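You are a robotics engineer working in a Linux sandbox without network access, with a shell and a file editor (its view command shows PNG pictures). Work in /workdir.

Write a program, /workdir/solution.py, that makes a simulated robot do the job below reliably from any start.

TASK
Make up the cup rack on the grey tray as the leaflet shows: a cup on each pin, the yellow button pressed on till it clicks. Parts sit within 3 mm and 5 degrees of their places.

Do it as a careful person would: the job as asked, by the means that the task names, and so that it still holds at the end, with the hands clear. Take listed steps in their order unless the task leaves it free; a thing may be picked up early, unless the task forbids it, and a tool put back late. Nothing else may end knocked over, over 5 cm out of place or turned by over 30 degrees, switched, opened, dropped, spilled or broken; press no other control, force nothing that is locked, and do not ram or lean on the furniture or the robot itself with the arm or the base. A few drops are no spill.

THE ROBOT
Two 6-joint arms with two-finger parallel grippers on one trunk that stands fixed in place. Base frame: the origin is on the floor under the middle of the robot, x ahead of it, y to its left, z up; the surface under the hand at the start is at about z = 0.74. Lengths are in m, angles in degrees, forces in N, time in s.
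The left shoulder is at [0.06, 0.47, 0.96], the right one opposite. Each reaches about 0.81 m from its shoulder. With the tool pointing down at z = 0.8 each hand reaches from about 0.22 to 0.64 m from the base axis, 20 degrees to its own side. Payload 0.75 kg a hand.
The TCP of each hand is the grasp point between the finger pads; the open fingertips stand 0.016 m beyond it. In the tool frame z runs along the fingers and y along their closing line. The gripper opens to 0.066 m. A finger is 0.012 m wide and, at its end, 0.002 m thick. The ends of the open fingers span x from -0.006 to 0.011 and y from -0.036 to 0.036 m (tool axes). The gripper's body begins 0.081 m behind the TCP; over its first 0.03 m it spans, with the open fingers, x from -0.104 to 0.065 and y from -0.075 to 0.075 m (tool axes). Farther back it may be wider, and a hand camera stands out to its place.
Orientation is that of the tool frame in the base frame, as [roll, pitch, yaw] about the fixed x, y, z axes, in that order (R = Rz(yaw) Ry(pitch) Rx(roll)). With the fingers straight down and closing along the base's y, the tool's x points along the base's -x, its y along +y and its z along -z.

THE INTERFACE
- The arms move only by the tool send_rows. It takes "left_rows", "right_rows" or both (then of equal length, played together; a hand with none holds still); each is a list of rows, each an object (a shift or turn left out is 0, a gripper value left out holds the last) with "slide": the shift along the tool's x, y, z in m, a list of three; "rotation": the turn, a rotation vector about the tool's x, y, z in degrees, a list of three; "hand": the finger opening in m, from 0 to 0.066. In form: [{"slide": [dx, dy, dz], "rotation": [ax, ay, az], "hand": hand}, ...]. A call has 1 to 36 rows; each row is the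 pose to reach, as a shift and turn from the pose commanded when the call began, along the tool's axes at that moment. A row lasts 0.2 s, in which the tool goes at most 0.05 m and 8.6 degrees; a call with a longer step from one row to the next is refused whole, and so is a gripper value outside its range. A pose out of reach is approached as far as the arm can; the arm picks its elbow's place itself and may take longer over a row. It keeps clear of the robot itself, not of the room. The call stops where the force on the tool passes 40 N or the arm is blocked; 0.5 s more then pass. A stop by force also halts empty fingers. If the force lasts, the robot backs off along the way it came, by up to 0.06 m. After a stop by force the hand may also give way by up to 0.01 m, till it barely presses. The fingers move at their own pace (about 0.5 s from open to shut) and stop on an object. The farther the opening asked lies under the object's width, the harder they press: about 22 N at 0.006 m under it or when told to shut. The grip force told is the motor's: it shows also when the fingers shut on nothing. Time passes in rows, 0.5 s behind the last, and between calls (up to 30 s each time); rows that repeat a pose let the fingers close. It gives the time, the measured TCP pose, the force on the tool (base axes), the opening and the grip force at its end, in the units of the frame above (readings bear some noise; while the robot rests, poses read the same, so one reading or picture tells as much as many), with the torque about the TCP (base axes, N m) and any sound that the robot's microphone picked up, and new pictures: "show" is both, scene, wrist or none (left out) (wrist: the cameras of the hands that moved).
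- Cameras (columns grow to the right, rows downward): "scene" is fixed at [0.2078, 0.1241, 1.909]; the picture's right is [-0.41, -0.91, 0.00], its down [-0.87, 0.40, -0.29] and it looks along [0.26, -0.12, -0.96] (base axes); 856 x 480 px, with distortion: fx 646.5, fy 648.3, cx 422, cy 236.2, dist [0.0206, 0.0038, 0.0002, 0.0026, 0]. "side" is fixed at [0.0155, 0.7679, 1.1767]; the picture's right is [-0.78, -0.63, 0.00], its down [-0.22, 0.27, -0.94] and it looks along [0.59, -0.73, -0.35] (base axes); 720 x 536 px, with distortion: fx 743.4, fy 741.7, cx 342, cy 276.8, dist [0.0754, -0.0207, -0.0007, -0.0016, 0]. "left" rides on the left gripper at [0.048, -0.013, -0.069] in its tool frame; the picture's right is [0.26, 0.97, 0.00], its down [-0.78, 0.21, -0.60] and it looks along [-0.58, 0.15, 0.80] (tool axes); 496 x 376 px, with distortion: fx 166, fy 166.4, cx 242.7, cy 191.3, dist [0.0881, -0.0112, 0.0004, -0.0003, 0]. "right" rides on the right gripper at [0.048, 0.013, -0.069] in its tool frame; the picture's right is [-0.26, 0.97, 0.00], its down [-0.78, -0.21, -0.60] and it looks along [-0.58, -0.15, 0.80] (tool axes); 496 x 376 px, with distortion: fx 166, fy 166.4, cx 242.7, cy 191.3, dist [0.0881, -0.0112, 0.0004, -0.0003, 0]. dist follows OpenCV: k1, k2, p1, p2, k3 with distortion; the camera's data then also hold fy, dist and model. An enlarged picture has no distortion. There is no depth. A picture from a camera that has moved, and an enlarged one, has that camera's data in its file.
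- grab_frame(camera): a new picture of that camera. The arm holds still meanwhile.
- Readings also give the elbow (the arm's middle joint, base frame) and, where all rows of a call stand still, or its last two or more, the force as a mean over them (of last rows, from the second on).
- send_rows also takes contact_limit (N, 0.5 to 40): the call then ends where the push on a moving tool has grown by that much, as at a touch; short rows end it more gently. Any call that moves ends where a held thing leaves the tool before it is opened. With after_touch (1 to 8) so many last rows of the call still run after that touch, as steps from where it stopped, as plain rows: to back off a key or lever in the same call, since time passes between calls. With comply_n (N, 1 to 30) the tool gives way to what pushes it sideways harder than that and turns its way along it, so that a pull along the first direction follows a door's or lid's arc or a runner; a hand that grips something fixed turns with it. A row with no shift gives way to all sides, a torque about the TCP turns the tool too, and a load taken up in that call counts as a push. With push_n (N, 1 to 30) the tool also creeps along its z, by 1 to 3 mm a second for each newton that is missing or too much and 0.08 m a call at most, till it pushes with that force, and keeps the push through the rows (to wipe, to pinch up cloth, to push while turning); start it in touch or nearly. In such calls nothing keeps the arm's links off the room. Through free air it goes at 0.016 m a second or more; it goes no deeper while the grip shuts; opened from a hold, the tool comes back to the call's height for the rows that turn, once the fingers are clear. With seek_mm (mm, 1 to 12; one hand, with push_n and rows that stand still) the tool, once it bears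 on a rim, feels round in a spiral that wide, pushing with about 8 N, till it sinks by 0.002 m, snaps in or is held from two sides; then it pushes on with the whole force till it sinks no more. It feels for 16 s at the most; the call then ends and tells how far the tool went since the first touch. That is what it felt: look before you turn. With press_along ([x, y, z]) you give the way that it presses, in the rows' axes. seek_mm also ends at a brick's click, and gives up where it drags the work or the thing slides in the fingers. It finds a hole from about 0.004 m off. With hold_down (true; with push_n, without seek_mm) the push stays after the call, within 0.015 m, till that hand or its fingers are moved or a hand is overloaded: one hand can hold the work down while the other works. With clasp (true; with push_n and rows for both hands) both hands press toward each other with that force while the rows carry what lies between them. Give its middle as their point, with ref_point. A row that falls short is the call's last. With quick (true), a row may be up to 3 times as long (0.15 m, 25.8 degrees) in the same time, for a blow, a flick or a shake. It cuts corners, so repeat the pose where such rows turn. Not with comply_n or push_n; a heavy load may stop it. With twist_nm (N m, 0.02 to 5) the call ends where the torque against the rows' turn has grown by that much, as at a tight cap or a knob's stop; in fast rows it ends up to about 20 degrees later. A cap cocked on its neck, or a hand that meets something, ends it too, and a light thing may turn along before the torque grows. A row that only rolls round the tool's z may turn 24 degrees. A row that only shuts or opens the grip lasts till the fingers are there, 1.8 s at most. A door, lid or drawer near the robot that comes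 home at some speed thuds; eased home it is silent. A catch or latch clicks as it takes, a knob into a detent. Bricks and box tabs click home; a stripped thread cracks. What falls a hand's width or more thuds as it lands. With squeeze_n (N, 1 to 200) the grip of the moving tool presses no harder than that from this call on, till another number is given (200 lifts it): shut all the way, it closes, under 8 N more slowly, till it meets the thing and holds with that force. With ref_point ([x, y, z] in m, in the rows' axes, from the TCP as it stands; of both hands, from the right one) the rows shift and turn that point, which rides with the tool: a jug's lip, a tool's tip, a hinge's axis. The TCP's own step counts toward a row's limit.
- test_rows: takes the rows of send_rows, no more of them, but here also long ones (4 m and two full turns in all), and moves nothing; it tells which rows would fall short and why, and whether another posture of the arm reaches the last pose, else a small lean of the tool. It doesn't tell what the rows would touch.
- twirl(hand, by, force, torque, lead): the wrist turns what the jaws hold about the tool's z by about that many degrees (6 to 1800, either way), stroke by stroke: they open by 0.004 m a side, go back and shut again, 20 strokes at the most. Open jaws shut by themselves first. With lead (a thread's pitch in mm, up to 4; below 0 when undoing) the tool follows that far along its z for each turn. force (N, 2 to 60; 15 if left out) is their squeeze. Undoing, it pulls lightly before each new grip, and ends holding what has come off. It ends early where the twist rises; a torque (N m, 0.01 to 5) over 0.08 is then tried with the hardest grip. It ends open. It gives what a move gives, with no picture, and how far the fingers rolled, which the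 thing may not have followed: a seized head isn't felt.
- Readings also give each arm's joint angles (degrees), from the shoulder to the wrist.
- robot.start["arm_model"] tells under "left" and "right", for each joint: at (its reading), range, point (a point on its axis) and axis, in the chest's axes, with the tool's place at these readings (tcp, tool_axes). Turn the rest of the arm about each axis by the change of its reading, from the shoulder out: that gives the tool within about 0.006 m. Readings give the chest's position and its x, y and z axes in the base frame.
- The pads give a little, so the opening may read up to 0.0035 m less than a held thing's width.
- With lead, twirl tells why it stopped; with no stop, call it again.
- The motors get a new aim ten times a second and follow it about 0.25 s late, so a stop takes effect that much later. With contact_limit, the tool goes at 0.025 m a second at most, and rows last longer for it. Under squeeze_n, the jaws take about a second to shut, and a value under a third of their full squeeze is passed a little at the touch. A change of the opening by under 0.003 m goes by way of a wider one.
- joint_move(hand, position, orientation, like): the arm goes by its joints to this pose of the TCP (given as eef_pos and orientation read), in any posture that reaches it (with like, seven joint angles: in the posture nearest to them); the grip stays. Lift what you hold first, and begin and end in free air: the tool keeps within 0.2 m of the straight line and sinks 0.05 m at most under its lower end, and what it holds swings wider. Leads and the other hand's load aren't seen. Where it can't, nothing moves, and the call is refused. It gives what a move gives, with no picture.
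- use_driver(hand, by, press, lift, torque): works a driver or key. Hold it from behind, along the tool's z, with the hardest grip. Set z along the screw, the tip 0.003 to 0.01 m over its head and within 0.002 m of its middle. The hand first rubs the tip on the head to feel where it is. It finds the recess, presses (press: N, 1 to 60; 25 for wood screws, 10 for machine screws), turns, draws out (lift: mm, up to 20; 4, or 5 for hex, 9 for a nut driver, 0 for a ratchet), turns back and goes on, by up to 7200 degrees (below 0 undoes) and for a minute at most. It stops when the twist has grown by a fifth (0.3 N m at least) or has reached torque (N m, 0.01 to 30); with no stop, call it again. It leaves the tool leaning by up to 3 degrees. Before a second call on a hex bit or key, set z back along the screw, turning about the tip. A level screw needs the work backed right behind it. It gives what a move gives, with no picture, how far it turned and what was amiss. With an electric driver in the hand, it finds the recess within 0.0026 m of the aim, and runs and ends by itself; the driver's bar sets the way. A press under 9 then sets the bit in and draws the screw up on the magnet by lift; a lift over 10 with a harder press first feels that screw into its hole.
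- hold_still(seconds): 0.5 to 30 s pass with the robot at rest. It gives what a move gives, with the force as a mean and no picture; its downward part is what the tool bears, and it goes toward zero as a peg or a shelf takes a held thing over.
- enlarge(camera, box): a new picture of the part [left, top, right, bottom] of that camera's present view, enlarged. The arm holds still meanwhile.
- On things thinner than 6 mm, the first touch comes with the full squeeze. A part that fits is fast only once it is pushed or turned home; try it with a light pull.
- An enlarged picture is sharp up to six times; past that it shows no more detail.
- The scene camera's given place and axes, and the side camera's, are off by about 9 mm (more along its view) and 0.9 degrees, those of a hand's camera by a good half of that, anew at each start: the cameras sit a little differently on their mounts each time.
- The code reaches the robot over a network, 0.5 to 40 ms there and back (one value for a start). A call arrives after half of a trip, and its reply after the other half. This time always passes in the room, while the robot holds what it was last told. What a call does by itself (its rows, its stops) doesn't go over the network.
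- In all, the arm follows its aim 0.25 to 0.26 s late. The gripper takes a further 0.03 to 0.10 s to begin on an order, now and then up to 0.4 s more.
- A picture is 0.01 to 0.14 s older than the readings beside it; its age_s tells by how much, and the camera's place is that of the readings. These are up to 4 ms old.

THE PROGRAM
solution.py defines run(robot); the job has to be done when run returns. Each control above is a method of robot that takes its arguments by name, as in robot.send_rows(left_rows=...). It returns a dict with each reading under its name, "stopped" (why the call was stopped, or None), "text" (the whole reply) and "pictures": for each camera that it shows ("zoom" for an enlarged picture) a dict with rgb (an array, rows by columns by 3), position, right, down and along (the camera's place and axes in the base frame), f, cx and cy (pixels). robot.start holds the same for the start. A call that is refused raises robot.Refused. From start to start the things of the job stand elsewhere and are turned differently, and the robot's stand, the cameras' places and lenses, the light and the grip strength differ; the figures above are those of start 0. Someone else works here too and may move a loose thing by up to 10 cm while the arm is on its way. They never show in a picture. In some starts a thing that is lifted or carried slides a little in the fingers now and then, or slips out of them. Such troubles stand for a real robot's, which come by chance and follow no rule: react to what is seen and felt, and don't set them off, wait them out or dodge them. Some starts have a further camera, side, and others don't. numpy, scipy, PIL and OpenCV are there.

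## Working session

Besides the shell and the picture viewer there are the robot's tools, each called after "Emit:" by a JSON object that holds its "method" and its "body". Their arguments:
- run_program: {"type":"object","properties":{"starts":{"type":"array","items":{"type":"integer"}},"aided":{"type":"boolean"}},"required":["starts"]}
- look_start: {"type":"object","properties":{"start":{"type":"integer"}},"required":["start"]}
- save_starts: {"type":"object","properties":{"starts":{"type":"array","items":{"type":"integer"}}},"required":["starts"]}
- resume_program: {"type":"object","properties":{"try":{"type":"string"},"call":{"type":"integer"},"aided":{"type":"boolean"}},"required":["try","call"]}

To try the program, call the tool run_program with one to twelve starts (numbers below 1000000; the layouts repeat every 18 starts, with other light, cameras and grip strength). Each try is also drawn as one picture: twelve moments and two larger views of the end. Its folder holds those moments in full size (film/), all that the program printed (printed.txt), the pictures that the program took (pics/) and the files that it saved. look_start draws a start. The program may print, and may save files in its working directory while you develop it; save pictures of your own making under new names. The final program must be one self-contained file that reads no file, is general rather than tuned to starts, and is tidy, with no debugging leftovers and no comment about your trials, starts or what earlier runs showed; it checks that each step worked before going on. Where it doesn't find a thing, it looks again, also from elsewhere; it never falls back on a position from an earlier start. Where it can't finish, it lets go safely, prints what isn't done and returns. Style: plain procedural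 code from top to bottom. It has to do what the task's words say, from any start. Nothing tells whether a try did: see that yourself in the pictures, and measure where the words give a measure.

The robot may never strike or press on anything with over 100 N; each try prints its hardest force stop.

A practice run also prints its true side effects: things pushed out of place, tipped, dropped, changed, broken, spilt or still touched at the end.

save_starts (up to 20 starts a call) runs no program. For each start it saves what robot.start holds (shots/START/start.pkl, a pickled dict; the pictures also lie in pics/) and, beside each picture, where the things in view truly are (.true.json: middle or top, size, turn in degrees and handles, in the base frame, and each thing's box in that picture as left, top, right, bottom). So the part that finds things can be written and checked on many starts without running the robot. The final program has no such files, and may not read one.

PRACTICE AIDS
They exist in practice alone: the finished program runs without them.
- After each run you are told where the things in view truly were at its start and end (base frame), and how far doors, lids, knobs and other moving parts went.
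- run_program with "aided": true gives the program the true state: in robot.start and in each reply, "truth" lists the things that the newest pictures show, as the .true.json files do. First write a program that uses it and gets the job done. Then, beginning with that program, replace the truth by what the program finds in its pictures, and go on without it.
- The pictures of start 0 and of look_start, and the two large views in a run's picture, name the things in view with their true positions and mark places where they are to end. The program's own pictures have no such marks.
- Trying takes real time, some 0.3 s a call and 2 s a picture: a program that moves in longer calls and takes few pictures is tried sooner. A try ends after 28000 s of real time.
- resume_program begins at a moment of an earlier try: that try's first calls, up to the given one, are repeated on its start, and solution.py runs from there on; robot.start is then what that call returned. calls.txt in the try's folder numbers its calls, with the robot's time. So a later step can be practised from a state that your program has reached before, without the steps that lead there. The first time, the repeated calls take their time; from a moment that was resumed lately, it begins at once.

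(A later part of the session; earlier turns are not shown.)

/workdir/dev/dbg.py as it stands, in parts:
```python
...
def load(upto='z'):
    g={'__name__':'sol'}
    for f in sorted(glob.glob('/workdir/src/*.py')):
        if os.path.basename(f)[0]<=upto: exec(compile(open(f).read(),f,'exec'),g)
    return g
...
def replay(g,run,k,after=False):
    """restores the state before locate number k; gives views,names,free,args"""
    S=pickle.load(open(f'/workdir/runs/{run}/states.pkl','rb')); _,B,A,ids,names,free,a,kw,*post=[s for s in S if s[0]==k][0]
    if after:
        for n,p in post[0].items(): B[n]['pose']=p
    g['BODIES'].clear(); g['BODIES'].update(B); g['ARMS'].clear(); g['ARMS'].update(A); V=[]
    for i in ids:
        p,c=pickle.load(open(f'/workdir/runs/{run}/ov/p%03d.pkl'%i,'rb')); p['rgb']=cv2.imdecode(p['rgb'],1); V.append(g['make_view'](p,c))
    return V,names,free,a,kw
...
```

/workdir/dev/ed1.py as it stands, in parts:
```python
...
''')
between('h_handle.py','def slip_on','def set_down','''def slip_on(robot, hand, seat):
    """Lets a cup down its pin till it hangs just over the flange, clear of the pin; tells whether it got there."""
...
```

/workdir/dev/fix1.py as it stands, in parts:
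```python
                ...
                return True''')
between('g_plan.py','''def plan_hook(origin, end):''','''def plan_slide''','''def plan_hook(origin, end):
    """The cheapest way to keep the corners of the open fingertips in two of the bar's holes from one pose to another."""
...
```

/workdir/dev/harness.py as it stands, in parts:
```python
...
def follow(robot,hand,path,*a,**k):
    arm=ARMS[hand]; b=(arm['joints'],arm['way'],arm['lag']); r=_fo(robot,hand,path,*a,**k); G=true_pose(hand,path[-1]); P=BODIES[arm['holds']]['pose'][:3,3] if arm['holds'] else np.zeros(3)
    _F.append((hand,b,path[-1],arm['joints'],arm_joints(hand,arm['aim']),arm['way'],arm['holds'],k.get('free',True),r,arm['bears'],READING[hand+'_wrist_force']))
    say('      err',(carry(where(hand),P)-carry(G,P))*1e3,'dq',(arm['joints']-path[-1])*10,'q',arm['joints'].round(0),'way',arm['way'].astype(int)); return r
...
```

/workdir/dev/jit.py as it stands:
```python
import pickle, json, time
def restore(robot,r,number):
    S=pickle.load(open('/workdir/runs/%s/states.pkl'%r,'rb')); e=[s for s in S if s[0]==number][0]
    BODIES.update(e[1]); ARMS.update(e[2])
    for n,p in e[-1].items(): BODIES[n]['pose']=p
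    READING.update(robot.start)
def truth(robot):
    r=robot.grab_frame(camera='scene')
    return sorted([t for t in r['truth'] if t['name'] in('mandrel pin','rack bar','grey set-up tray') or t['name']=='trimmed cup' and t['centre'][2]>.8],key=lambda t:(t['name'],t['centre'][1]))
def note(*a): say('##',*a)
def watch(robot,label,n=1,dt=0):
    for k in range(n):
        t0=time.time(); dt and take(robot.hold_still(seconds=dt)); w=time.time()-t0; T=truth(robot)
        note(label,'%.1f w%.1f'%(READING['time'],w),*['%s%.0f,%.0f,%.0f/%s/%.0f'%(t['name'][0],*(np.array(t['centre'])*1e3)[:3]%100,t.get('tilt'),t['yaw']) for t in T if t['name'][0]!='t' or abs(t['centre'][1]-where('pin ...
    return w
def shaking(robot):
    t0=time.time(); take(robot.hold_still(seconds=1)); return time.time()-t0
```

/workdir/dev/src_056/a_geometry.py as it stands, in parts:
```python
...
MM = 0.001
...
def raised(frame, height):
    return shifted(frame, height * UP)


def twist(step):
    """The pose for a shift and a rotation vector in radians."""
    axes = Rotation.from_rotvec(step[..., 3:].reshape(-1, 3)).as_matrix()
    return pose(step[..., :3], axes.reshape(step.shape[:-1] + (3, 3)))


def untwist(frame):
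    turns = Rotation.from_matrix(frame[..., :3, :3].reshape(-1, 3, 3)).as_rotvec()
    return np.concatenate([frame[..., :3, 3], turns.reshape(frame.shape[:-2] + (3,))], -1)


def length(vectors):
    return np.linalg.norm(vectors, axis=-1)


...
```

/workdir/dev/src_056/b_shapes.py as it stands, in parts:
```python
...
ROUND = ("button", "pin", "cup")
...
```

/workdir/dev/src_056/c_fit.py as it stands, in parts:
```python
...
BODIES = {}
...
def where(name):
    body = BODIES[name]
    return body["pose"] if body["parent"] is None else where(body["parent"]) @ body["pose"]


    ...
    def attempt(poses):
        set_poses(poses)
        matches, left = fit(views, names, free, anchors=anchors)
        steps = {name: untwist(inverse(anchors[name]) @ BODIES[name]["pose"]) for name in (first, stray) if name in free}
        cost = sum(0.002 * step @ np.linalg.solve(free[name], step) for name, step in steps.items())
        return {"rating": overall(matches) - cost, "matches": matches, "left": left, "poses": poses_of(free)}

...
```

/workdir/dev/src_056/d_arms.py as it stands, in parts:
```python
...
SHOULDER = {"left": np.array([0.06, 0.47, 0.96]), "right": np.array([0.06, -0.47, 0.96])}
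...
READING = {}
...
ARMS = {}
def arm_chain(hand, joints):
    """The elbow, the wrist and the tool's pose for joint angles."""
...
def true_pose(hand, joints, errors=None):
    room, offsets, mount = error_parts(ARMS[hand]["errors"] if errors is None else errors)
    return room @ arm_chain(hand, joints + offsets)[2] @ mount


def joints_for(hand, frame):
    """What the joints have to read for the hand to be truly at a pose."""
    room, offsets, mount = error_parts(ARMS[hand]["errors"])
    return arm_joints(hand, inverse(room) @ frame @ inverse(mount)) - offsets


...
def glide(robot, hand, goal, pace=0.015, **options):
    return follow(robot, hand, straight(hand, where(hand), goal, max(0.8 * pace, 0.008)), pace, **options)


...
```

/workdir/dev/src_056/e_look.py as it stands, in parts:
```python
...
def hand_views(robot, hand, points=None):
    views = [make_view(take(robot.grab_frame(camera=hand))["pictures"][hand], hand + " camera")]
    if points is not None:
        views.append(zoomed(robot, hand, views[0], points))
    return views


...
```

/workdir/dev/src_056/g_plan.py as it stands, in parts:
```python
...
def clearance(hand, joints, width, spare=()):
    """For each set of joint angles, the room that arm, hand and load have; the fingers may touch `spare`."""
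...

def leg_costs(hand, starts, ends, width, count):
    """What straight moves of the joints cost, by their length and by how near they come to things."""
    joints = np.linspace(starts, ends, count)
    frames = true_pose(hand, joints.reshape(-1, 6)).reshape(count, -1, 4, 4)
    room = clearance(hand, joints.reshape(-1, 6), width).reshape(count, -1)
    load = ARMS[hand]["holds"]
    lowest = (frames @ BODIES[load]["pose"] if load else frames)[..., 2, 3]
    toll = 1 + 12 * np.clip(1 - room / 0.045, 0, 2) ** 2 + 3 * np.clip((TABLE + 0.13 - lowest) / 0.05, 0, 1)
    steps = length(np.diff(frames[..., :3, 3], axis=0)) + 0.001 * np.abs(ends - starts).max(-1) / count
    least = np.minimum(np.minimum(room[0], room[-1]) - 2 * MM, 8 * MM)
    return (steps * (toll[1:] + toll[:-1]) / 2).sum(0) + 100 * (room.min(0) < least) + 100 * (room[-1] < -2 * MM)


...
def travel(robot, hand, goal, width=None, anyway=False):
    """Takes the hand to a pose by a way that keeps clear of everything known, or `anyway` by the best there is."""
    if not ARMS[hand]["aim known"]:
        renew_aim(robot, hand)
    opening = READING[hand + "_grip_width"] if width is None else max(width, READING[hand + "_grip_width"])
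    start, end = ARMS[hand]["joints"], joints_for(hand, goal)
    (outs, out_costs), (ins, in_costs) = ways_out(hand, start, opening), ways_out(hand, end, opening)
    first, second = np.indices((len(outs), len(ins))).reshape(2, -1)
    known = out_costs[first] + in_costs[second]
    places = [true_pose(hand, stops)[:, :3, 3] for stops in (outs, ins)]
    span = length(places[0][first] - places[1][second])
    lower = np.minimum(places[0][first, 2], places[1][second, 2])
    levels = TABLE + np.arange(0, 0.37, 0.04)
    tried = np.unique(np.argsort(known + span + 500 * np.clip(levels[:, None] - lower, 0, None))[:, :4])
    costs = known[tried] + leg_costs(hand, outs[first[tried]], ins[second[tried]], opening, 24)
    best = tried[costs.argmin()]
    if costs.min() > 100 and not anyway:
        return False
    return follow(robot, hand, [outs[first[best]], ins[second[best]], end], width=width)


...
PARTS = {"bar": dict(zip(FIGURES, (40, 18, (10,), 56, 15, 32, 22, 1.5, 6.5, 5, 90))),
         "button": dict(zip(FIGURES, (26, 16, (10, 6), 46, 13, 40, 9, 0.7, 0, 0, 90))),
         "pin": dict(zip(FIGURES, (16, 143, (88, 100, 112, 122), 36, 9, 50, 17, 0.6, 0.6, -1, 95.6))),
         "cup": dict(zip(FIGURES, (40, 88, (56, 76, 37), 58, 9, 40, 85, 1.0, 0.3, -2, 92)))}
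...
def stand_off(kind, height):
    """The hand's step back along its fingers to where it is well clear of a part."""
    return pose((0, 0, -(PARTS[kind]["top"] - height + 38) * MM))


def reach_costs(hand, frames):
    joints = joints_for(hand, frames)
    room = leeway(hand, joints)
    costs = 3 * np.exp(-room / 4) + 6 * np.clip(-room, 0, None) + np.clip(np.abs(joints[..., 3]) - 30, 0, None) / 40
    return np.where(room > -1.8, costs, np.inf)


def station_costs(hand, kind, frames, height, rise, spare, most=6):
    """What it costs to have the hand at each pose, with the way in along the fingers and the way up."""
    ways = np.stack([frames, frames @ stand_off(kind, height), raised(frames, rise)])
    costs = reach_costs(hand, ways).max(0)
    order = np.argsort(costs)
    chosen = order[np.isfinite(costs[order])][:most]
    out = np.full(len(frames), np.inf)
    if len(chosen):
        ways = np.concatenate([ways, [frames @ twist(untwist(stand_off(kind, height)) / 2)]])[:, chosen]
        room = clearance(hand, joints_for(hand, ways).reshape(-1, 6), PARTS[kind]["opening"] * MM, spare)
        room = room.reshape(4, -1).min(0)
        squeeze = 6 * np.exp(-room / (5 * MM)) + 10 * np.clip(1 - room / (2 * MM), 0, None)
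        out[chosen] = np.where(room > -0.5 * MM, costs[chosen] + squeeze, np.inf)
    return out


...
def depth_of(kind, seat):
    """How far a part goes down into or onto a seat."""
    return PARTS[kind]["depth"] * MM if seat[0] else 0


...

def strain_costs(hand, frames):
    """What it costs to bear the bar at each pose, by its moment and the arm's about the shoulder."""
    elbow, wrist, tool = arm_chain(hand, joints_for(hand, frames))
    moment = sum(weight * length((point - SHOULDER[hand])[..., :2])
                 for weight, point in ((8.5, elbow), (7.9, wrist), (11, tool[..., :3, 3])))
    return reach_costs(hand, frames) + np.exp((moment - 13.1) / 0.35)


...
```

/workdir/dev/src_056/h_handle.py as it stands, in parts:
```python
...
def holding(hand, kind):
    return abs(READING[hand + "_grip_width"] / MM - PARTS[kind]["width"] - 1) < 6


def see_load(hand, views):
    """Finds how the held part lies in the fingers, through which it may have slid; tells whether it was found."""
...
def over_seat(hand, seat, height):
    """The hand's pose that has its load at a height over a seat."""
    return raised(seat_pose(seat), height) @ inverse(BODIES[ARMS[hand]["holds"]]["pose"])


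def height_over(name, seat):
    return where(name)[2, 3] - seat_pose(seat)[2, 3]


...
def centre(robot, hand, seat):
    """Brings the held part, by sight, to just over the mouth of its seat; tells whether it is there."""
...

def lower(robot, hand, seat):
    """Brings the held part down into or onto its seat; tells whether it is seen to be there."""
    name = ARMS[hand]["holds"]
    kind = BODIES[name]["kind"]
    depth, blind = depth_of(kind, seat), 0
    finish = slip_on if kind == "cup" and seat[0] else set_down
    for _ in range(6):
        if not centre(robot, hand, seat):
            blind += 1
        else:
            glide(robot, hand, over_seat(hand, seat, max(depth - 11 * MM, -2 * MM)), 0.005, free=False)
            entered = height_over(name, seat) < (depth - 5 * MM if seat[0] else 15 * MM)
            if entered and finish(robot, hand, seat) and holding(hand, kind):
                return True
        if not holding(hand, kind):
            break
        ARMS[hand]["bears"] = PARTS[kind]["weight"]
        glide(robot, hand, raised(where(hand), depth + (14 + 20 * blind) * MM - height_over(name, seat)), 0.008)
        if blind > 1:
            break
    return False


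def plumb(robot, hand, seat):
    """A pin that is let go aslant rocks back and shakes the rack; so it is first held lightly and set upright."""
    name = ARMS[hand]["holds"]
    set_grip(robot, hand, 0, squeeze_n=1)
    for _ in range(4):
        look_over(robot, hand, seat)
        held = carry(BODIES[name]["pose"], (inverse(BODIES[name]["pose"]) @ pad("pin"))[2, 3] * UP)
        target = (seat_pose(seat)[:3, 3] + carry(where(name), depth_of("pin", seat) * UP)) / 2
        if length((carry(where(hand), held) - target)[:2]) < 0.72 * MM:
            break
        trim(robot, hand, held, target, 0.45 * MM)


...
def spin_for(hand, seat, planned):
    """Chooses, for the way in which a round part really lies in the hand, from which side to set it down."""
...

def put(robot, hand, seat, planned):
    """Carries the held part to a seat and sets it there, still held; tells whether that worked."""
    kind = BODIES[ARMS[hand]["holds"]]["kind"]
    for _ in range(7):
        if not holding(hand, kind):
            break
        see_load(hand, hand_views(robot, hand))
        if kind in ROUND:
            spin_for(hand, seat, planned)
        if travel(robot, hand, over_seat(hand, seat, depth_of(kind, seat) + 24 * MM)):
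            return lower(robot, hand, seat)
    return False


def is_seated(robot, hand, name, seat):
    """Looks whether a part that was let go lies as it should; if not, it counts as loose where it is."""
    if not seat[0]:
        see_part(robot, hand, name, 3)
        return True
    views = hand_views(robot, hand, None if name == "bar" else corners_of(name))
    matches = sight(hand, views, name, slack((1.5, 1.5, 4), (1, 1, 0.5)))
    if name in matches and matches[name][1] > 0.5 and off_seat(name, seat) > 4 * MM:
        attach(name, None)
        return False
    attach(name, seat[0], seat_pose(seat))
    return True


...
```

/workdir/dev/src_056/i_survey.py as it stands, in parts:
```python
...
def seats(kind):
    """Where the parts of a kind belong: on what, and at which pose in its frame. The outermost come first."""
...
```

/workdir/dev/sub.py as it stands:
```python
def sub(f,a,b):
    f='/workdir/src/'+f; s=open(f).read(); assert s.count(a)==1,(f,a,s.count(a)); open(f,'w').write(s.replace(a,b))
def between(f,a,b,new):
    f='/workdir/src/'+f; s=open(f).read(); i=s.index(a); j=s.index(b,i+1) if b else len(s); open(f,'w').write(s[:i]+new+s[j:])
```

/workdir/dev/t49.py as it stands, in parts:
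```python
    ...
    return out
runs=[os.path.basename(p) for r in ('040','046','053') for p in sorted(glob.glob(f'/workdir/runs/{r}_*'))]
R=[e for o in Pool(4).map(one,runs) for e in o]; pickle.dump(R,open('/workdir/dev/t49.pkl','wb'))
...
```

```bash
cd /workdir; awk '/try_plan cost.*name=bar/{p=1} p{print} /<< try_plan/{if(p)exit}' runs/056_start311/trace.txt | grep -v "  locate\|trim" | cut -c1-170 | sed -n 12,80p
```

```text
[12 c43 166s]     send_rows l {'n': 2} t115 [601.2 166.1 760.9] F [-11.9, 4.9, 4.4] w40.5 32.7   
[12 c44 174s]     send_rows l {'n': 25} t121 [593.7 163.1 764.7] F [14.6, -5.2, -10.2] w40.5 33.2   
[12 c44 174s]       err [ 0.9  0.9 -2.3] dq [ 0.8  3.9 -3.6  2.1  0.5 -1.6] q [-21.  54.  70. -46.  39. 109.] way [-1 -1  1 -1 -1  1]
[12 c45 177s]     send_rows l {'n': 12} t124 [592.3 161.7 800.6] F [14.5, -4.8, -13.5] w40.2 33.1   
[12 c45 177s]       err [-0.4 -1.2  2.2] dq [-0.7 -1.7 -0.9  0.5  2.7  1. ] q [-22.  50.  70. -43.  41. 105.] way [-1 -1  1  1  1 -1]
[12 c45 177s] << pick True
[13 c47 188s]     send_rows l {'n': 36} t132 [485.1  14.7 836. ] F [-0.3, -0.1, -2.2] w40.2 33.2   
[13 c48 191s]     send_rows l {'n': 4} t133 [484.1  15.4 824.7] F [-3.4, 2.5, -1.9] w40.2 33.5   
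[13 c48 191s]       err [-1.6 -4.9 -0.8] dq [-3.7  1.9  0.9 -8.2 -8.   5.7] q [-39.  50.  63. -34.  49.  73.] way [-1  1  1 -1 -1  1]
[13 c48 191s] << travel (True, 'left')
[15 c50 194s]     send_rows l {'n': 4} t135 [488.3  21.6 816.1] F [-11.2, 7.7, -4.0] w40.2 33.5   
[15 c50 194s]       err [0.8 0.8 2.5] dq [ 1.2 -0.4 -5.2  3.9  7.8  1.9] q [-38.  51.  62. -33.  50.  73.] way [ 1  1 -1  1  1  1]
[17 c52 197s]     send_rows l {'n': 4} t136 [488.2  21.4 805.7] F [1.4, 0.0, -1.2] w40.2 32.6   
[17 c52 197s]       err [ 0.9  0.8 -0.1] dq [ 1.2 -1.3  3.7 -3.3 -4.2 -0.7] q [-38.  52.  63. -34.  49.  74.] way [-1  1  1 -1 -1  1]
[17 c52 197s] << centre True
[17 c53 198s]     send_rows l {'n': 6} t138 [488.5  17.4 793.9] F [-12.2, 10.5, -1.4] w40.2 32.6   
[17 c53 198s]       err [ 1.5 -3.2  3.1] dq [-0.5 -0.  -3.1 -6.6 -3.2 -1.1] q [-39.  54.  62. -36.  47.  75.] way [-1  1 -1 -1 -1  1]
[17 c54 200s]     send_rows l {'n': 4} t139 [487.8  17.6 789.7] F [-1.3, 1.2, 3.2] w40.2 33.0   
[17 c54 200s]       err [ 0.9 -2.9  5.9] dq [-1.3 -4.1 -1.7 -2.1 -0.8 -4.3] q [-39.  54.  62. -36.  47.  75.] way [-1  1  1  1 -1  1]
[17 c55 203s]     send_rows l {'n': 6} t141 [488.   17.6 789.7] F [-4.8, 5.0, 10.5] w40.2 33.3   
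[17 c55 203s]       err [ 1.2 -3.  12.9] dq [  0.1 -12.    1.8  -6.2   2.4  -0.9] q [-39.  54.  63. -37.  47.  76.] way [ 1  1  1 -1 -1  1]
[19 c56 204s] << off_seat bar 21.3 [ 0.9 -3.6 10.7 -3.6 -1.2]
[19 c57 208s]     send_rows l {'n': 17} t145 [487.9  18.9 812.8] F [1.2, -1.1, -13.1] w40.2 32.9   
[19 c57 208s]       err [-0.4  1.1 -1.9] dq [ 0.4  0.8  1.6  0.8 -0.1  0.6] q [-39.  51.  63. -35.  49.  74.] way [ 1 -1 -1  1  1 -1]
[21 c59 211s]     send_rows l {'n': 4} t146 [490.4  21.7 813.5] F [-13.1, 11.3, -3.6] w40.2 32.9   
[21 c59 211s]       err [2.2 0.8 0.3] dq [ 1.4  0.8 -2.2  1.6 -0.5 -2.6] q [-39.  53.  58. -29.  53.  68.] way [-1  1 -1  1  1 -1]
[23 c61 215s]     send_rows l {'n': 3} t148 [488.1  20.2 804. ] F [-3.6, 3.1, -1.0] w40.2 32.5   
[23 c61 215s]       err [-0.2 -0.7 -1.6] dq [ 0.   0.6  3.4 -5.2 -5.3  3.4] q [-39.  53.  59. -30.  52.  69.] way [-1  1  1 -1 -1  1]
[23 c61 215s] << centre True
[23 c62 217s]     send_rows l {'n': 6} t150 [489.1  18.9 794.6] F [-13.5, 11.5, -0.4] w40.0 33.3   
[23 c62 217s]       err [ 1.  -1.9  4. ] dq [-0.7 -2.9 -0.7 -1.3 -1.9 -2. ] q [-39.  55.  59. -31.  51.  70.] way [-1  1 -1 -1 -1  1]
[23 c63 218s]     send_rows l {'n': 4} t151 [488.7  19.3 789.3] F [-10.5, 9.6, 1.9] w40.0 33.7   
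[23 c63 218s]       err [ 0.6 -1.5  5.6] dq [ 0.4 -4.8  0.3 -4.3  1.  -0.6] q [-39.  55.  59. -31.  51.  70.] way [-1  1  1 -1 -1  1]
[23 c64 220s]     send_rows l {'n': 7} t153 [489.1  19.2 789.2] F [-10.4, 11.6, 9.2] w40.0 32.0   
[23 c64 220s]       err [ 0.9 -1.6 12.5] dq [ 0.6 -9.1 -6.2  1.9 13.3 -7.9] q [-39.  55.  58. -31.  51.  70.] way [-1  1 -1  1 -1  1]
[25 c65 222s] << off_seat bar 19.4 [ 0.8 -2.2  9.9 -3.2 -0.8]
[25 c66 227s]     send_rows l {'n': 16} t157 [488.1  19.2 814.1] F [1.9, -0.9, -13.2] w40.0 32.7   
[25 c66 227s]       err [-1.5 -0.2 -1.1] dq [-0.7  2.9 -4.7  2.2  6.9 -0.4] q [-39.  53.  57. -30.  55.  68.] way [-1 -1 -1  1  1 -1]
[27 c68 230s]     send_rows l {'n': 4} t158 [488.2  22.1 815.6] F [-13.8, 13.4, -3.8] w40.0 32.8   
[27 c68 230s]       err [-1.2  1.5  1.9] dq [-1.4 -7.6  9.8  5.3 -3.7 -2.7] q [-40.  54.  54. -25.  58.  63.] way [-1  1 -1  1  1 -1]
[29 c70 233s]     send_rows l {'n': 3} t159 [490.7  16.4 807.6] F [-7.7, 5.6, -2.3] w40.0 33.5   
[29 c70 233s]       err [ 1.6 -4.8  2. ] dq [-1.1  3.5 -7.5 -6.5 -3.5 -0.2] q [-40.  55.  54. -26.  56.  64.] way [ 1  1 -1 -1 -1  1]
[29 c71 236s]     send_rows l {'n': 7} t161 [487.8  22.1 803.5] F [16.0, -13.9, -12.0] w40.0 33.2   
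[29 c71 236s]       err [-1.7  1.3 -2.5] dq [ 0.   2.5 -1.4  1.5  5.5  2.5] q [-40.  55.  54. -26.  57.  65.] way [ 1 -1  1  1  1  1]
[29 c73 238s] << centre True
[29 c74 240s]     send_rows l {'n': 6} t165 [489.   19.4 791.1] F [-11.4, 10.3, -0.8] w40.0 33.3   
[29 c74 240s]       err [ 0.2 -1.5  0.2] dq [-1.3 -2.3  5.4 -2.2 -8.9  1.2] q [-40.  56.  55. -26.  54.  65.] way [-1  1  1 -1 -1  1]
[29 c75 242s]     send_rows l {'n': 3} t166 [490.1  19.4 789.3] F [-18.8, 16.6, 3.2] w40.0 32.9   
[29 c75 242s]       err [ 1.3 -1.5  5.4] dq [-0.5 -4.8  0.   0.2 -1.1  0. ] q [-40.  57.  55. -26.  54.  66.] way [ 1  1 -1 -1  1  1]
[29 c76 245s]     send_rows l {'n': 6} t168 [490.3  19.5 789.1] F [-12.8, 13.5, 10.3] w40.0 32.6   
[29 c76 245s]       err [ 1.5 -1.5 12.2] dq [  0.9 -12.1   2.   -3.1   3.4   1.1] q [-40.  57.  55. -27.  54.  66.] way [ 1  1 -1 -1 -1  1]
[31 c77 246s] << off_seat bar 18.9 [ 0.9 -1.9  9.6 -3.2 -0.7]
[31 c78 251s]     send_rows l {'n': 16} t172 [488.6  21.5 791.7] F [19.4, -15.6, -23.1] w40.0 33.2   
[31 c79 252s]     send_rows l {'n': 4} t173 [488.9  21.9 791.7] F [-2.6, 1.7, -2.8] w40.0 32.5 stopped in row 2 (left hand): the force on the tool passed its limit at 40 
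[31 c79 252s]       err [ -2.    2.7 -24.1] dq [-2.  24.8 -6.6  9.5 -4.4 -2.7] q [-40.  57.  54. -25.  56.  64.] way [0 1 0 0 0 0]
[33 c81 257s]     send_rows l {'n': 9} t175 [489.5  22.9 809.7] F [2.2, -2.2, -12.1] w40.0 33.0   
[33 c81 257s]       err [-0.8  2.3 -4.6] dq [ 0.8  4.1 -0.7  2.   3.3  3.1] q [-40.  56.  49. -21.  62.  60.] way [-1 -1 -1  1  1 -1]
[35 c83 261s]     send_rows l {'n': 4} t177 [490.3  22.2 804.8] F [-16.4, 14.9, -4.9] w40.0 32.8   
[35 c83 261s]       err [-0.6  2.1 -1.8] dq [ 1.  -3.8 10.7 -0.6 -5.2  0.2] q [-42.  59.  43. -16.  67.  56.] way [-1  1 -1  1  1 -1]
[35 c83 261s] << centre True
[35 c84 262s]     send_rows l {'n': 5} t178 [491.1  19.5 791.3] F [-11.8, 10.8, -3.3] w40.0 33.3   
[35 c84 262s]       err [ 0.3 -0.7 -0.3] dq [ 0.4  2.5 -3.9 -2.   1.3 -1.4] q [-42.  61.  43. -16.  66.  56.] way [-1  1 -1 -1 -1  1]
[35 c85 264s]     send_rows l {'n': 3} t179 [490.3  21.5 781.8] F [-6.1, 6.6, -1.3] w40.0 32.8   
[35 c85 264s]       err [-0.3  1.4 -3. ] dq [ 0.2 -1.   7.4  0.8 -5.7  0.9] q [-42.  61.  44. -16.  64.  57.] way [-1  1  1  1 -1  1]
[35 c86 266s]     send_rows l {'n': 4} t181 [491.2  19.5 781. ] F [-11.5, 12.5, 2.2] w40.0 33.2   
[35 c86 266s]       err [ 0.7 -0.7  3.3] dq [ 0.4 -3.7  1.8 -1.9 -1.3  2.8] q [-42.  62.  43. -16.  64.  57.] way [-1  1 -1 -1 -1  1]
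[37 c87 267s] << off_seat bar 0.1 [ 0.4 -0.7  0.   0.  -0.3]
[37 c87 267s] << lower (True, array([ 0.4, -0.7,  0. ,  0. , -0.3]))
[37 c88 269s]     send_rows l {'n': 3} t182 [491.1  19.5 781. ] F [-11.1, 10.0, 3.7] w40.0 33.3   
```

```bash
cd /workdir; grep -B7 -A4 "stopped in" runs/056_start312/trace.txt | grep -v "  locate" | cut -c1-200
```

```text
[12 c47 141s]     send_rows r {'n': 2} t105 [ 654.4 -150.5  769.6] F [14.8, 5.1, 0.6] w41.6 33.2   
[12 c48 149s]     send_rows r {'n': 27} t111 [ 643.2 -155.4  775.7] F [14.8, 5.1, -12.1] w40.0 28.1   
[12 c48 149s]       err [ 1.  -1.5  0.2] dq [-0.2 -1.2  3.7  5.1 -7.  -8.1] q [  24.   54.   71.   52.   16. -109.] way [ 1 -1  1  1 -1 -1]
[12 c49 154s]     send_rows r {'n': 12} t114 [ 642.6 -152.4  810.3] F [10.1, 3.4, -14.8] w40.0 28.0   
[12 c49 154s]       err [1.2 0.3 2.7] dq [  2.2  -2.8   1.1 -12.7  -6.9  13.8] q [  25.   50.   71.   44.   19. -100.] way [ 1 -1  1 -1  1  1]
[12 c49 154s] << pick True
[13 c51 159s]     send_rows r {'n': 36} t116 [ 636.1 -150.6  808.5] F [-0.4, 0.8, -1.1] w40.0 27.4 stopped in row 10 (right hand): the force on the tool passed its limit at 40 N (the readings are from
[13 c51 159s]       err [106.3 -43.9 -24.8] dq [ -24.8   23.4   47.3  -17.5 -315.4 -115.9] q [ 25.  50.  70.  39.  22. -94.] way [0 1 0 0 0 0]
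[13 c51 159s] << travel (False, 'right')
[14 c53 161s]     joint_move r {} t117 [ 635.5 -152.2  799.3] F [-5.5, -3.3, -2.7] w40.0 27.1   
[14 c54 167s]     send_rows r {'n': 36} t121 [ 625.4 -153.9  794.7] F [1.1, 1.5, -1.6] w40.0 27.9 stopped in row 14 (right hand): the force on the tool passed its limit at 40 N (the readings are from 
[14 c54 167s]       err [ 94.3 -49.3 -39.8] dq [ -24.6   31.3   39.5  -72.3 -274.1  -55.9] q [ 25.  51.  69.  33.  26. -89.] way [0 1 0 0 0 0]
[14 c54 167s] << travel (False, 'right')
[15 c56 169s]     joint_move r {} t122 [ 626.5 -155.3  788.5] F [-0.5, -0.9, -2.5] w40.0 27.5   
```

```bash
cd /workdir/dev; python3 - <<'E'
from sub import *
between('h_handle.py','def lower(robot','def plumb(','''def lower(robot, hand, seat):
    """Brings the centred part down into or onto its seat; tells whether it is seen to be there, and else lifts it again."""
    name = ARMS[hand]["holds"]
    kind = BODIES[name]["kind"]
    depth = depth_of(kind, seat)
    finish = slip_on if kind == "cup" and seat[0] else set_down
    glide(robot, hand, over_seat(hand, seat, max(depth - 11 * MM, -2 * MM)), 0.005, free=False)
    entered = height_over(name, seat) < (depth - 5 * MM if seat[0] else 15 * MM)
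    if entered and finish(robot, hand, seat) and holding(hand, kind):
        return True
    ARMS[hand]["bears"] = PARTS[kind]["weight"]
    glide(robot, hand, raised(where(hand), depth + 16 * MM - height_over(name, seat)), 0.008)
    return False


''')
between('h_handle.py','def put(robot','def is_seated(','''def put(robot, hand, seat, planned):
    """Carries the held part to a seat and sets it there, still held; tells whether that worked.

    A miss may turn the part in the fingers, so the way to the seat is planned anew for each attempt.
    """
    kind, blind = BODIES[ARMS[hand]["holds"]]["kind"], 0
    for _ in range(10):
        if not holding(hand, kind) or blind > 1:
            break
        see_load(hand, hand_views(robot, hand))
        if kind in ROUND:
            spin_for(hand, seat, planned)
        if travel(robot, hand, over_seat(hand, seat, depth_of(kind, seat) + (24 + 12 * blind) * MM)):
            if not centre(robot, hand, seat):
                blind += 1
            elif lower(robot, hand, seat):
                return True
    return False


''')
sub('g_plan.py','''        ways = np.concatenate([ways, [frames @ twist(untwist(stand_off(kind, height)) / 2)]])[:, chosen]
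        room = clearance(hand, joints_for(hand, ways).reshape(-1, 6), PARTS[kind]["opening"] * MM, spare)
        room = room.reshape(4, -1).min(0)
''','''        between = twist(np.outer((0.22, 0.5), untwist(stand_off(kind, height))))
        ways = np.concatenate([ways, frames @ between[:, None]])[:, chosen]
        room = clearance(hand, joints_for(hand, ways).reshape(-1, 6), PARTS[kind]["opening"] * MM, spare)
        room = room.reshape(len(ways), -1).min(0)
''')
E
cd ..; cat > dev/e8.py <<'E'
def run(robot):
    restore(robot,'056_start312',13); hand='right'; arm=ARMS[hand]; seat=seats('bar')[0]
    fo=follow; paths=[]
    globals()['follow']=lambda r,h,path,*a,**k: paths.append(path)
    travel(robot,hand,over_seat(hand,seat,0.046)); globals()['follow']=fo; path=paths[0]
    note(arm['joints']); [note(q,true_pose(hand,q)[:3,3]*1e3) for q in path]
    q0=arm['joints']; leg=path[0] if np.abs(path[0]-q0).max()>1 else path[1]
    for s in np.linspace(0.1,1,10):
        q=q0+s*(leg-q0); r=follow(robot,hand,[q]); note(r,READING['right_wrist_torque'],'room %.1f'%(clearance(hand,arm['joints'][None],0.04)[0]*1e3))
        if not r: break
E
python3 dev/build.py z dev/jit.py dev/e8.py dev/harness.py
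```

```text
2135 lines
```

Emit:
{"method": "resume_program", "body": {"try": "056_start312", "call": 50, "aided": true}}

```text
start 312: the program ran to its end; ended at 118 s after 2 calls; force stops 0; side effects: mk bar is still touched; picture: runs/058_start312/film.png
truly, at the start (base frame, m): rack bar middle [0.668, -0.135, 0.749], turned -96.0 degrees; mandrel pin middle [0.533, -0.407, 0.824], turned -62.0 degrees; trimmed cup middle [0.365, -0.056, 0.784], turned 116.0 degrees; mandrel pin middle [0.586, -0.379, 0.824], turned -62.0 degrees; trimmed cup middle [0.46, 0.304, 0.784], turned -116.0 degrees; mandrel pin middle [0.639, -0.351, 0.824], turned -62.0 degrees; trimmed cup middle [0.474, 0.202, 0.784], turned -106.0 degrees; mandrel pin middle [0.587, -0.446, 0.824], turned -62.0 degrees; trimmed cup middle [0.561, 0.235, 0.784], turned -85.0 degrees; mandrel pin middle [0.64, -0.418, 0.824], turned -62.0 degrees; trimmed cup middle [0.343, 0.07, 0.784], turned 67.0 degrees; lot button middle [0.439, -0.327, 0.748], turned 140.0 degrees; pin block middle [0.6, -0.405, 0.755], turned -62.0 degrees; grey set-up tray middle [0.538, -0.09, 0.761], turned -90.0 degrees; core plate middle [0.493, -0.68, 0.749], turned -90.0 degrees
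truly, at the end (base frame, m): rack bar middle [0.649, -0.131, 0.799], turned -100.0 degrees; mandrel pin middle [0.533, -0.407, 0.824], turned -62.0 degrees; trimmed cup middle [0.365, -0.056, 0.784], turned 116.0 degrees; mandrel pin middle [0.586, -0.379, 0.824], turned -62.0 degrees; trimmed cup middle [0.46, 0.304, 0.784], turned -116.0 degrees; mandrel pin middle [0.639, -0.351, 0.824], turned -62.0 degrees; trimmed cup middle [0.474, 0.202, 0.784], turned -106.0 degrees; mandrel pin middle [0.587, -0.446, 0.824], turned -62.0 degrees; trimmed cup middle [0.561, 0.235, 0.784], turned -85.0 degrees; mandrel pin middle [0.64, -0.418, 0.824], turned -62.0 degrees; trimmed cup middle [0.343, 0.07, 0.784], turned 67.0 degrees; lot button middle [0.439, -0.327, 0.748], turned 140.0 degrees; grey set-up tray middle [0.538, -0.09, 0.761], turned -90.0 degrees; leaflet middle [0.838, 0.039, 0.873], turned -86.0 degrees; pin block middle [0.6, -0.405, 0.755], turned -62.0 degrees; brown mailer right front ear middle [0.426, 0.825, 0.741], turned to -0.0 degrees (shut 90.0, open 0.0)
truly, parts that move: brown mailer right front ear turns from 90 (shut) to 0 (open) degrees: -0 at the start, -0 to -0 on the way, -0 at the end
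```

```bash
cd /workdir; grep -E "##|send_rows|err" runs/058_start312/trace.txt | cut -c1-200
```

```text
[0 c0 92s] ## [  24.8   50.3   71.2   43.6   18.6 -100.1]
[0 c0 92s] ## [ 24.8  39.9  67.3  27.4  30.8 -82.2] [ 650.7 -137.6  920.6]
[0 c0 92s] ## [ 27.3  42.4  60.8  36.9  62.2 -76. ] [550.3 -95.3 905.9]
[0 c0 92s] ## [ 27.3  48.   65.3  40.5  54.  -82.9] [550.3 -95.3 830.9]
[0 c1 95s]     send_rows r {'n': 9} t116 [ 643.1 -150.2  814.5] F [15.1, 6.4, -20.2] w40.0 27.7   
[0 c2 96s]     send_rows r {'n': 4} t118 [ 643.9 -147.9  817.5] F [-4.3, -1.5, -7.4] w40.0 28.3   
[0 c2 96s]       err [ 0.5  3.2 -4.6] dq [  0.6   8.8  -5.2  23.   -2.1 -16.3] q [  25.   50.   70.   44.   20. -100.] way [ 1  0 -1 -1  1  1]
[0 c2 96s] ## False [0.02, 0.01, -0.08] room 22.5
```

```bash
cd /workdir/dev; python3 - <<'E'
from sub import *
sub('g_plan.py','''def strain_costs(hand, frames):
    """What it costs to bear the bar at each pose, by its moment and the arm's about the shoulder."""
    elbow, wrist, tool = arm_chain(hand, joints_for(hand, frames))
    moment = sum(weight * length((point - SHOULDER[hand])[..., :2])
                 for weight, point in ((8.5, elbow), (7.9, wrist), (11, tool[..., :3, 3])))
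    return reach_costs(hand, frames) + np.exp((moment - 13.1) / 0.35)
''','''def strain_costs(hand, frames):
    return reach_costs(hand, frames) + strain(hand, joints_for(hand, frames))
''')
sub('g_plan.py','''def leg_costs(hand, starts, ends, width, count):
    """What straight moves of the joints cost, by their length and by how near they come to things."""
''','''def strain(hand, joints):
    """What it costs to bear the bar, by its moment and the arm's about the shoulder."""
    elbow, wrist, tool = arm_chain(hand, joints)
    moment = sum(weight * length((point - SHOULDER[hand])[..., :2])
                 for weight, point in ((8.5, elbow), (7.9, wrist), (11, tool[..., :3, 3])))
    return np.exp((moment - 13.1) / 0.35)


def leg_costs(hand, starts, ends, width, count):
    """What straight moves of the joints cost, by their length, by how near they come to things and by the strain."""
''')
sub('g_plan.py','''    steps = length(np.diff(frames[..., :3, 3], axis=0))''','''    if load == "bar":
        toll += STRAINW * strain(hand, joints)
    steps = length(np.diff(frames[..., :3, 3], axis=0))''')
E
cd ..; cat > dev/t53.py <<'E'
import sys; sys.path.insert(0,'/workdir/dev')
from dbg import *
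g=load()
for run in [os.path.basename(p) for r in sys.argv[1:] for p in sorted(glob.glob(f'/workdir/runs/{r}_*'))]:
    S=pickle.load(open(f'/workdir/runs/{run}/states.pkl','rb')); s=[s for s in S if s[1]['bar']['parent'] in('left','right')][0]
    replay(g,run,s[0],after=True); hand=s[1]['bar']['parent']; g['READING'][hand+'_grip_width']=0.04; arm=g['ARMS'][hand]; print(run,'%.1f'%g['strain'](hand,arm['joints']),end=' ')
    for w in (0,6,15):
        g['STRAINW']=w; P=[]; g['follow']=lambda r,h,path,**k:P.append(path)
        g['travel'](None,hand,g['over_seat'](hand,g['seats']('bar')[0],0.046)); q=np.array([arm['joints'],*P[0]]); Q=np.concatenate([np.linspace(a,b,20) for a,b in zip(q,q[1:])])
        st=g['strain'](hand,Q); up=np.clip(-np.diff(Q[:,1]),0,None)
        print('| %s room %.0f work %.1f'%((g['true_pose'](hand,q[1])[:3,3]-g['where'](hand)[:3,3]).__mul__(1e3).round().astype(int),g['clearance'](hand,Q[3:],0.04).min()*1e3,up@st[1:]),end=' ')
    print()
E
python3 dev/t53.py 056 046
```

```text
056_start305 3.6 | [-79 -32 115] room 24 work 16.9 | [-79 -32  75] room 23 work 14.6 | [-64  27  75] room 17 work 13.6 
056_start306 1.0 | [  0   0 115] room 19 work 7.3 | [-26  16 115] room 9 work 5.3 | [-20  82 115] room 15 work 4.3 
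056_start307 0.7 | [-27 -13 115] room 24 work 3.9 | [-80  28 115] room 24 work 3.1 | [-80  28 115] room 24 work 3.1 
056_start308 0.3 | [  0   0 115] room 24 work 2.3 | [-28  11 115] room 24 work 1.5 | [-28  11 115] room 24 work 1.5 
056_start309 0.8 | [  0   0 200] room 18 work 8.9 | [-82  24 200] room 9 work 4.5 | [-82  24 160] room 7 work 3.9 
056_start311 1.3 | [  0   0 115] room 24 work 10.6 | [-26  15 115] room 24 work 7.8 | [-60  36 115] room 12 work 5.7 
056_start312 6.1 | [  0   0 115] room 24 work 50.9 | [-61 -34  75] room 23 work 22.7 | [-113  -64   75] room 20 work 18.5 
056_start315 2.0 | [  0   0 115] room 24 work 16.4 | [-25  16 115] room 18 work 12.1 | [-110   69  160] room 7 work 8.1 
056_start317 1.7 | [  0   0 200] room 24 work 19.5 | [-23 -82 200] room 24 work 10.0 | [-23 -82 160] room 20 work 8.6 
056_start320 0.1 | [  0   0 115] room 24 work 1.1 | [-29   8 115] room 24 work 0.7 | [-74 -41 115] room 24 work 0.6 
046_start219 1.3 | [  0   0 200] room 17 work 15.8 | [-29 -80 200] room 14 work 8.0 | [-29 -80 200] room 14 work 8.0 
046_start220 0.1 | [  0   0 115] room 24 work 0.6 | [ 30 -79 115] room 24 work 0.3 | [ 30 -79 115] room 24 work 0.3 
046_start221 1.2 | [  0   0 115] room 24 work 9.3 | [-26  14 115] room 21 work 6.8 | [-62  33 115] room 9 work 5.0 
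046_start222 7.3 Traceback (most recent call last):
  File "/workdir/src/d_arms.py", line 165, in renew_aim
    reply = take(robot.joint_move(hand=hand, position=aim[:3, 3].tolist(), orientation=angles.tolist(),
                 ^^^^^^^^^^^^^^^^
AttributeError: 'NoneType' object has no attribute 'joint_move'

During handling of the above exception, another exception occurred:

Traceback (most recent call last):
  File "/workdir/dev/t53.py", line 9, in <module>
    g['travel'](None,hand,g['over_seat'](hand,g['seats']('bar')[0],0.046)); q=np.array([arm['joints'],*P[0]]); Q=np.concatenate([np.linspace(a,b,20) for a,b in zip(q,q[1:])])
    ~~~~~~~~~~~^^^^^^^^^^^^^^^^^^^^^^^^^^^^^^^^^^^^^^^^^^^^^^^^^^^^^^^^^^^
  File "/workdir/src/g_plan.py", line 87, in travel
    renew_aim(robot, hand)
    ~~~~~~~~~^^^^^^^^^^^^^
  File "/workdir/src/d_arms.py", line 167, in renew_aim
    except robot.Refused:
           ^^^^^^^^^^^^^
AttributeError: 'NoneType' object has no attribute 'Refused'
```

```bash
cd /workdir; sed -i 's/toll += STRAINW \* strain(hand, joints)/toll += STRAINW * np.clip(strain(hand, joints) - 1.5, 0, None)/' src/g_plan.py; sed -i "s/arm=g\['ARMS'\]\[hand\];/arm=g['ARMS'][hand]; arm['aim known']=True;/; s/(0,6,15)/(0,4,8)/" dev/t53.py; python3 dev/t53.py 056 046 053 | awk '$2>1.2'
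```

```text
056_start305 3.6 | [-79 -32 115] room 24 work 16.9 | [-79 -32 115] room 24 work 16.9 | [-79 -32 115] room 24 work 16.9 
056_start311 1.3 | [  0   0 115] room 24 work 10.6 | [  0   0 115] room 24 work 11.4 | [  0   0 115] room 24 work 11.4 
056_start312 6.1 | [  0   0 115] room 24 work 50.9 | [-82  23 115] room 24 work 28.7 | [-61 -34  75] room 23 work 22.7 
056_start315 2.0 | [  0   0 115] room 24 work 16.4 | [  0   0 115] room 24 work 17.6 | [-25  16 160] room 23 work 14.3 
056_start317 1.7 | [  0   0 200] room 24 work 19.5 | [-26 -15 200] room 24 work 13.1 | [-26 -15 200] room 24 work 13.1 
046_start219 1.3 | [  0   0 200] room 17 work 15.8 | [  0   0 200] room 17 work 15.8 | [  0   0 160] room 15 work 13.9 
046_start222 7.3 | [  0   0 115] room 22 work 61.7 | [-82  22 115] room 22 work 34.7 | [-61 -35  75] room 18 work 27.6 
046_start225 1.4 | [  0   0 115] room 21 work 11.2 | [  0   0 115] room 21 work 11.7 | [  0   0 160] room 24 work 14.4 
053_start227 1.9 | [  0   0 200] room 23 work 22.1 | [  0   0 160] room 21 work 19.8 | [-26 -15 200] room 19 work 14.9 
053_start233 3.5 | [-27  12 115] room 24 work 20.0 | [-27  12  75] room 24 work 16.5 | [-27  12  75] room 24 work 16.5 
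053_start240 6.0 | [  0   0 115] room 24 work 50.7 | [-82  20 115] room 24 work 28.1 | [-82  20  75] room 18 work 23.9 
053_start241 1.3 | [-82  23 115] room 24 work 5.7 | [-82  23 115] room 24 work 5.7 | [-82  23 115] room 24 work 5.7 
```

```bash
cd /workdir; sed -i 's/toll += STRAINW \* /toll += 8 * /' src/g_plan.py; grep -n "8 \* np.clip(strain" src/g_plan.py; cp -r src dev/src_059; python3 dev/build.py z dev/harness.py
```

```text
67:        toll += 8 * np.clip(strain(hand, joints) - 1.5, 0, None)
2112 lines
```

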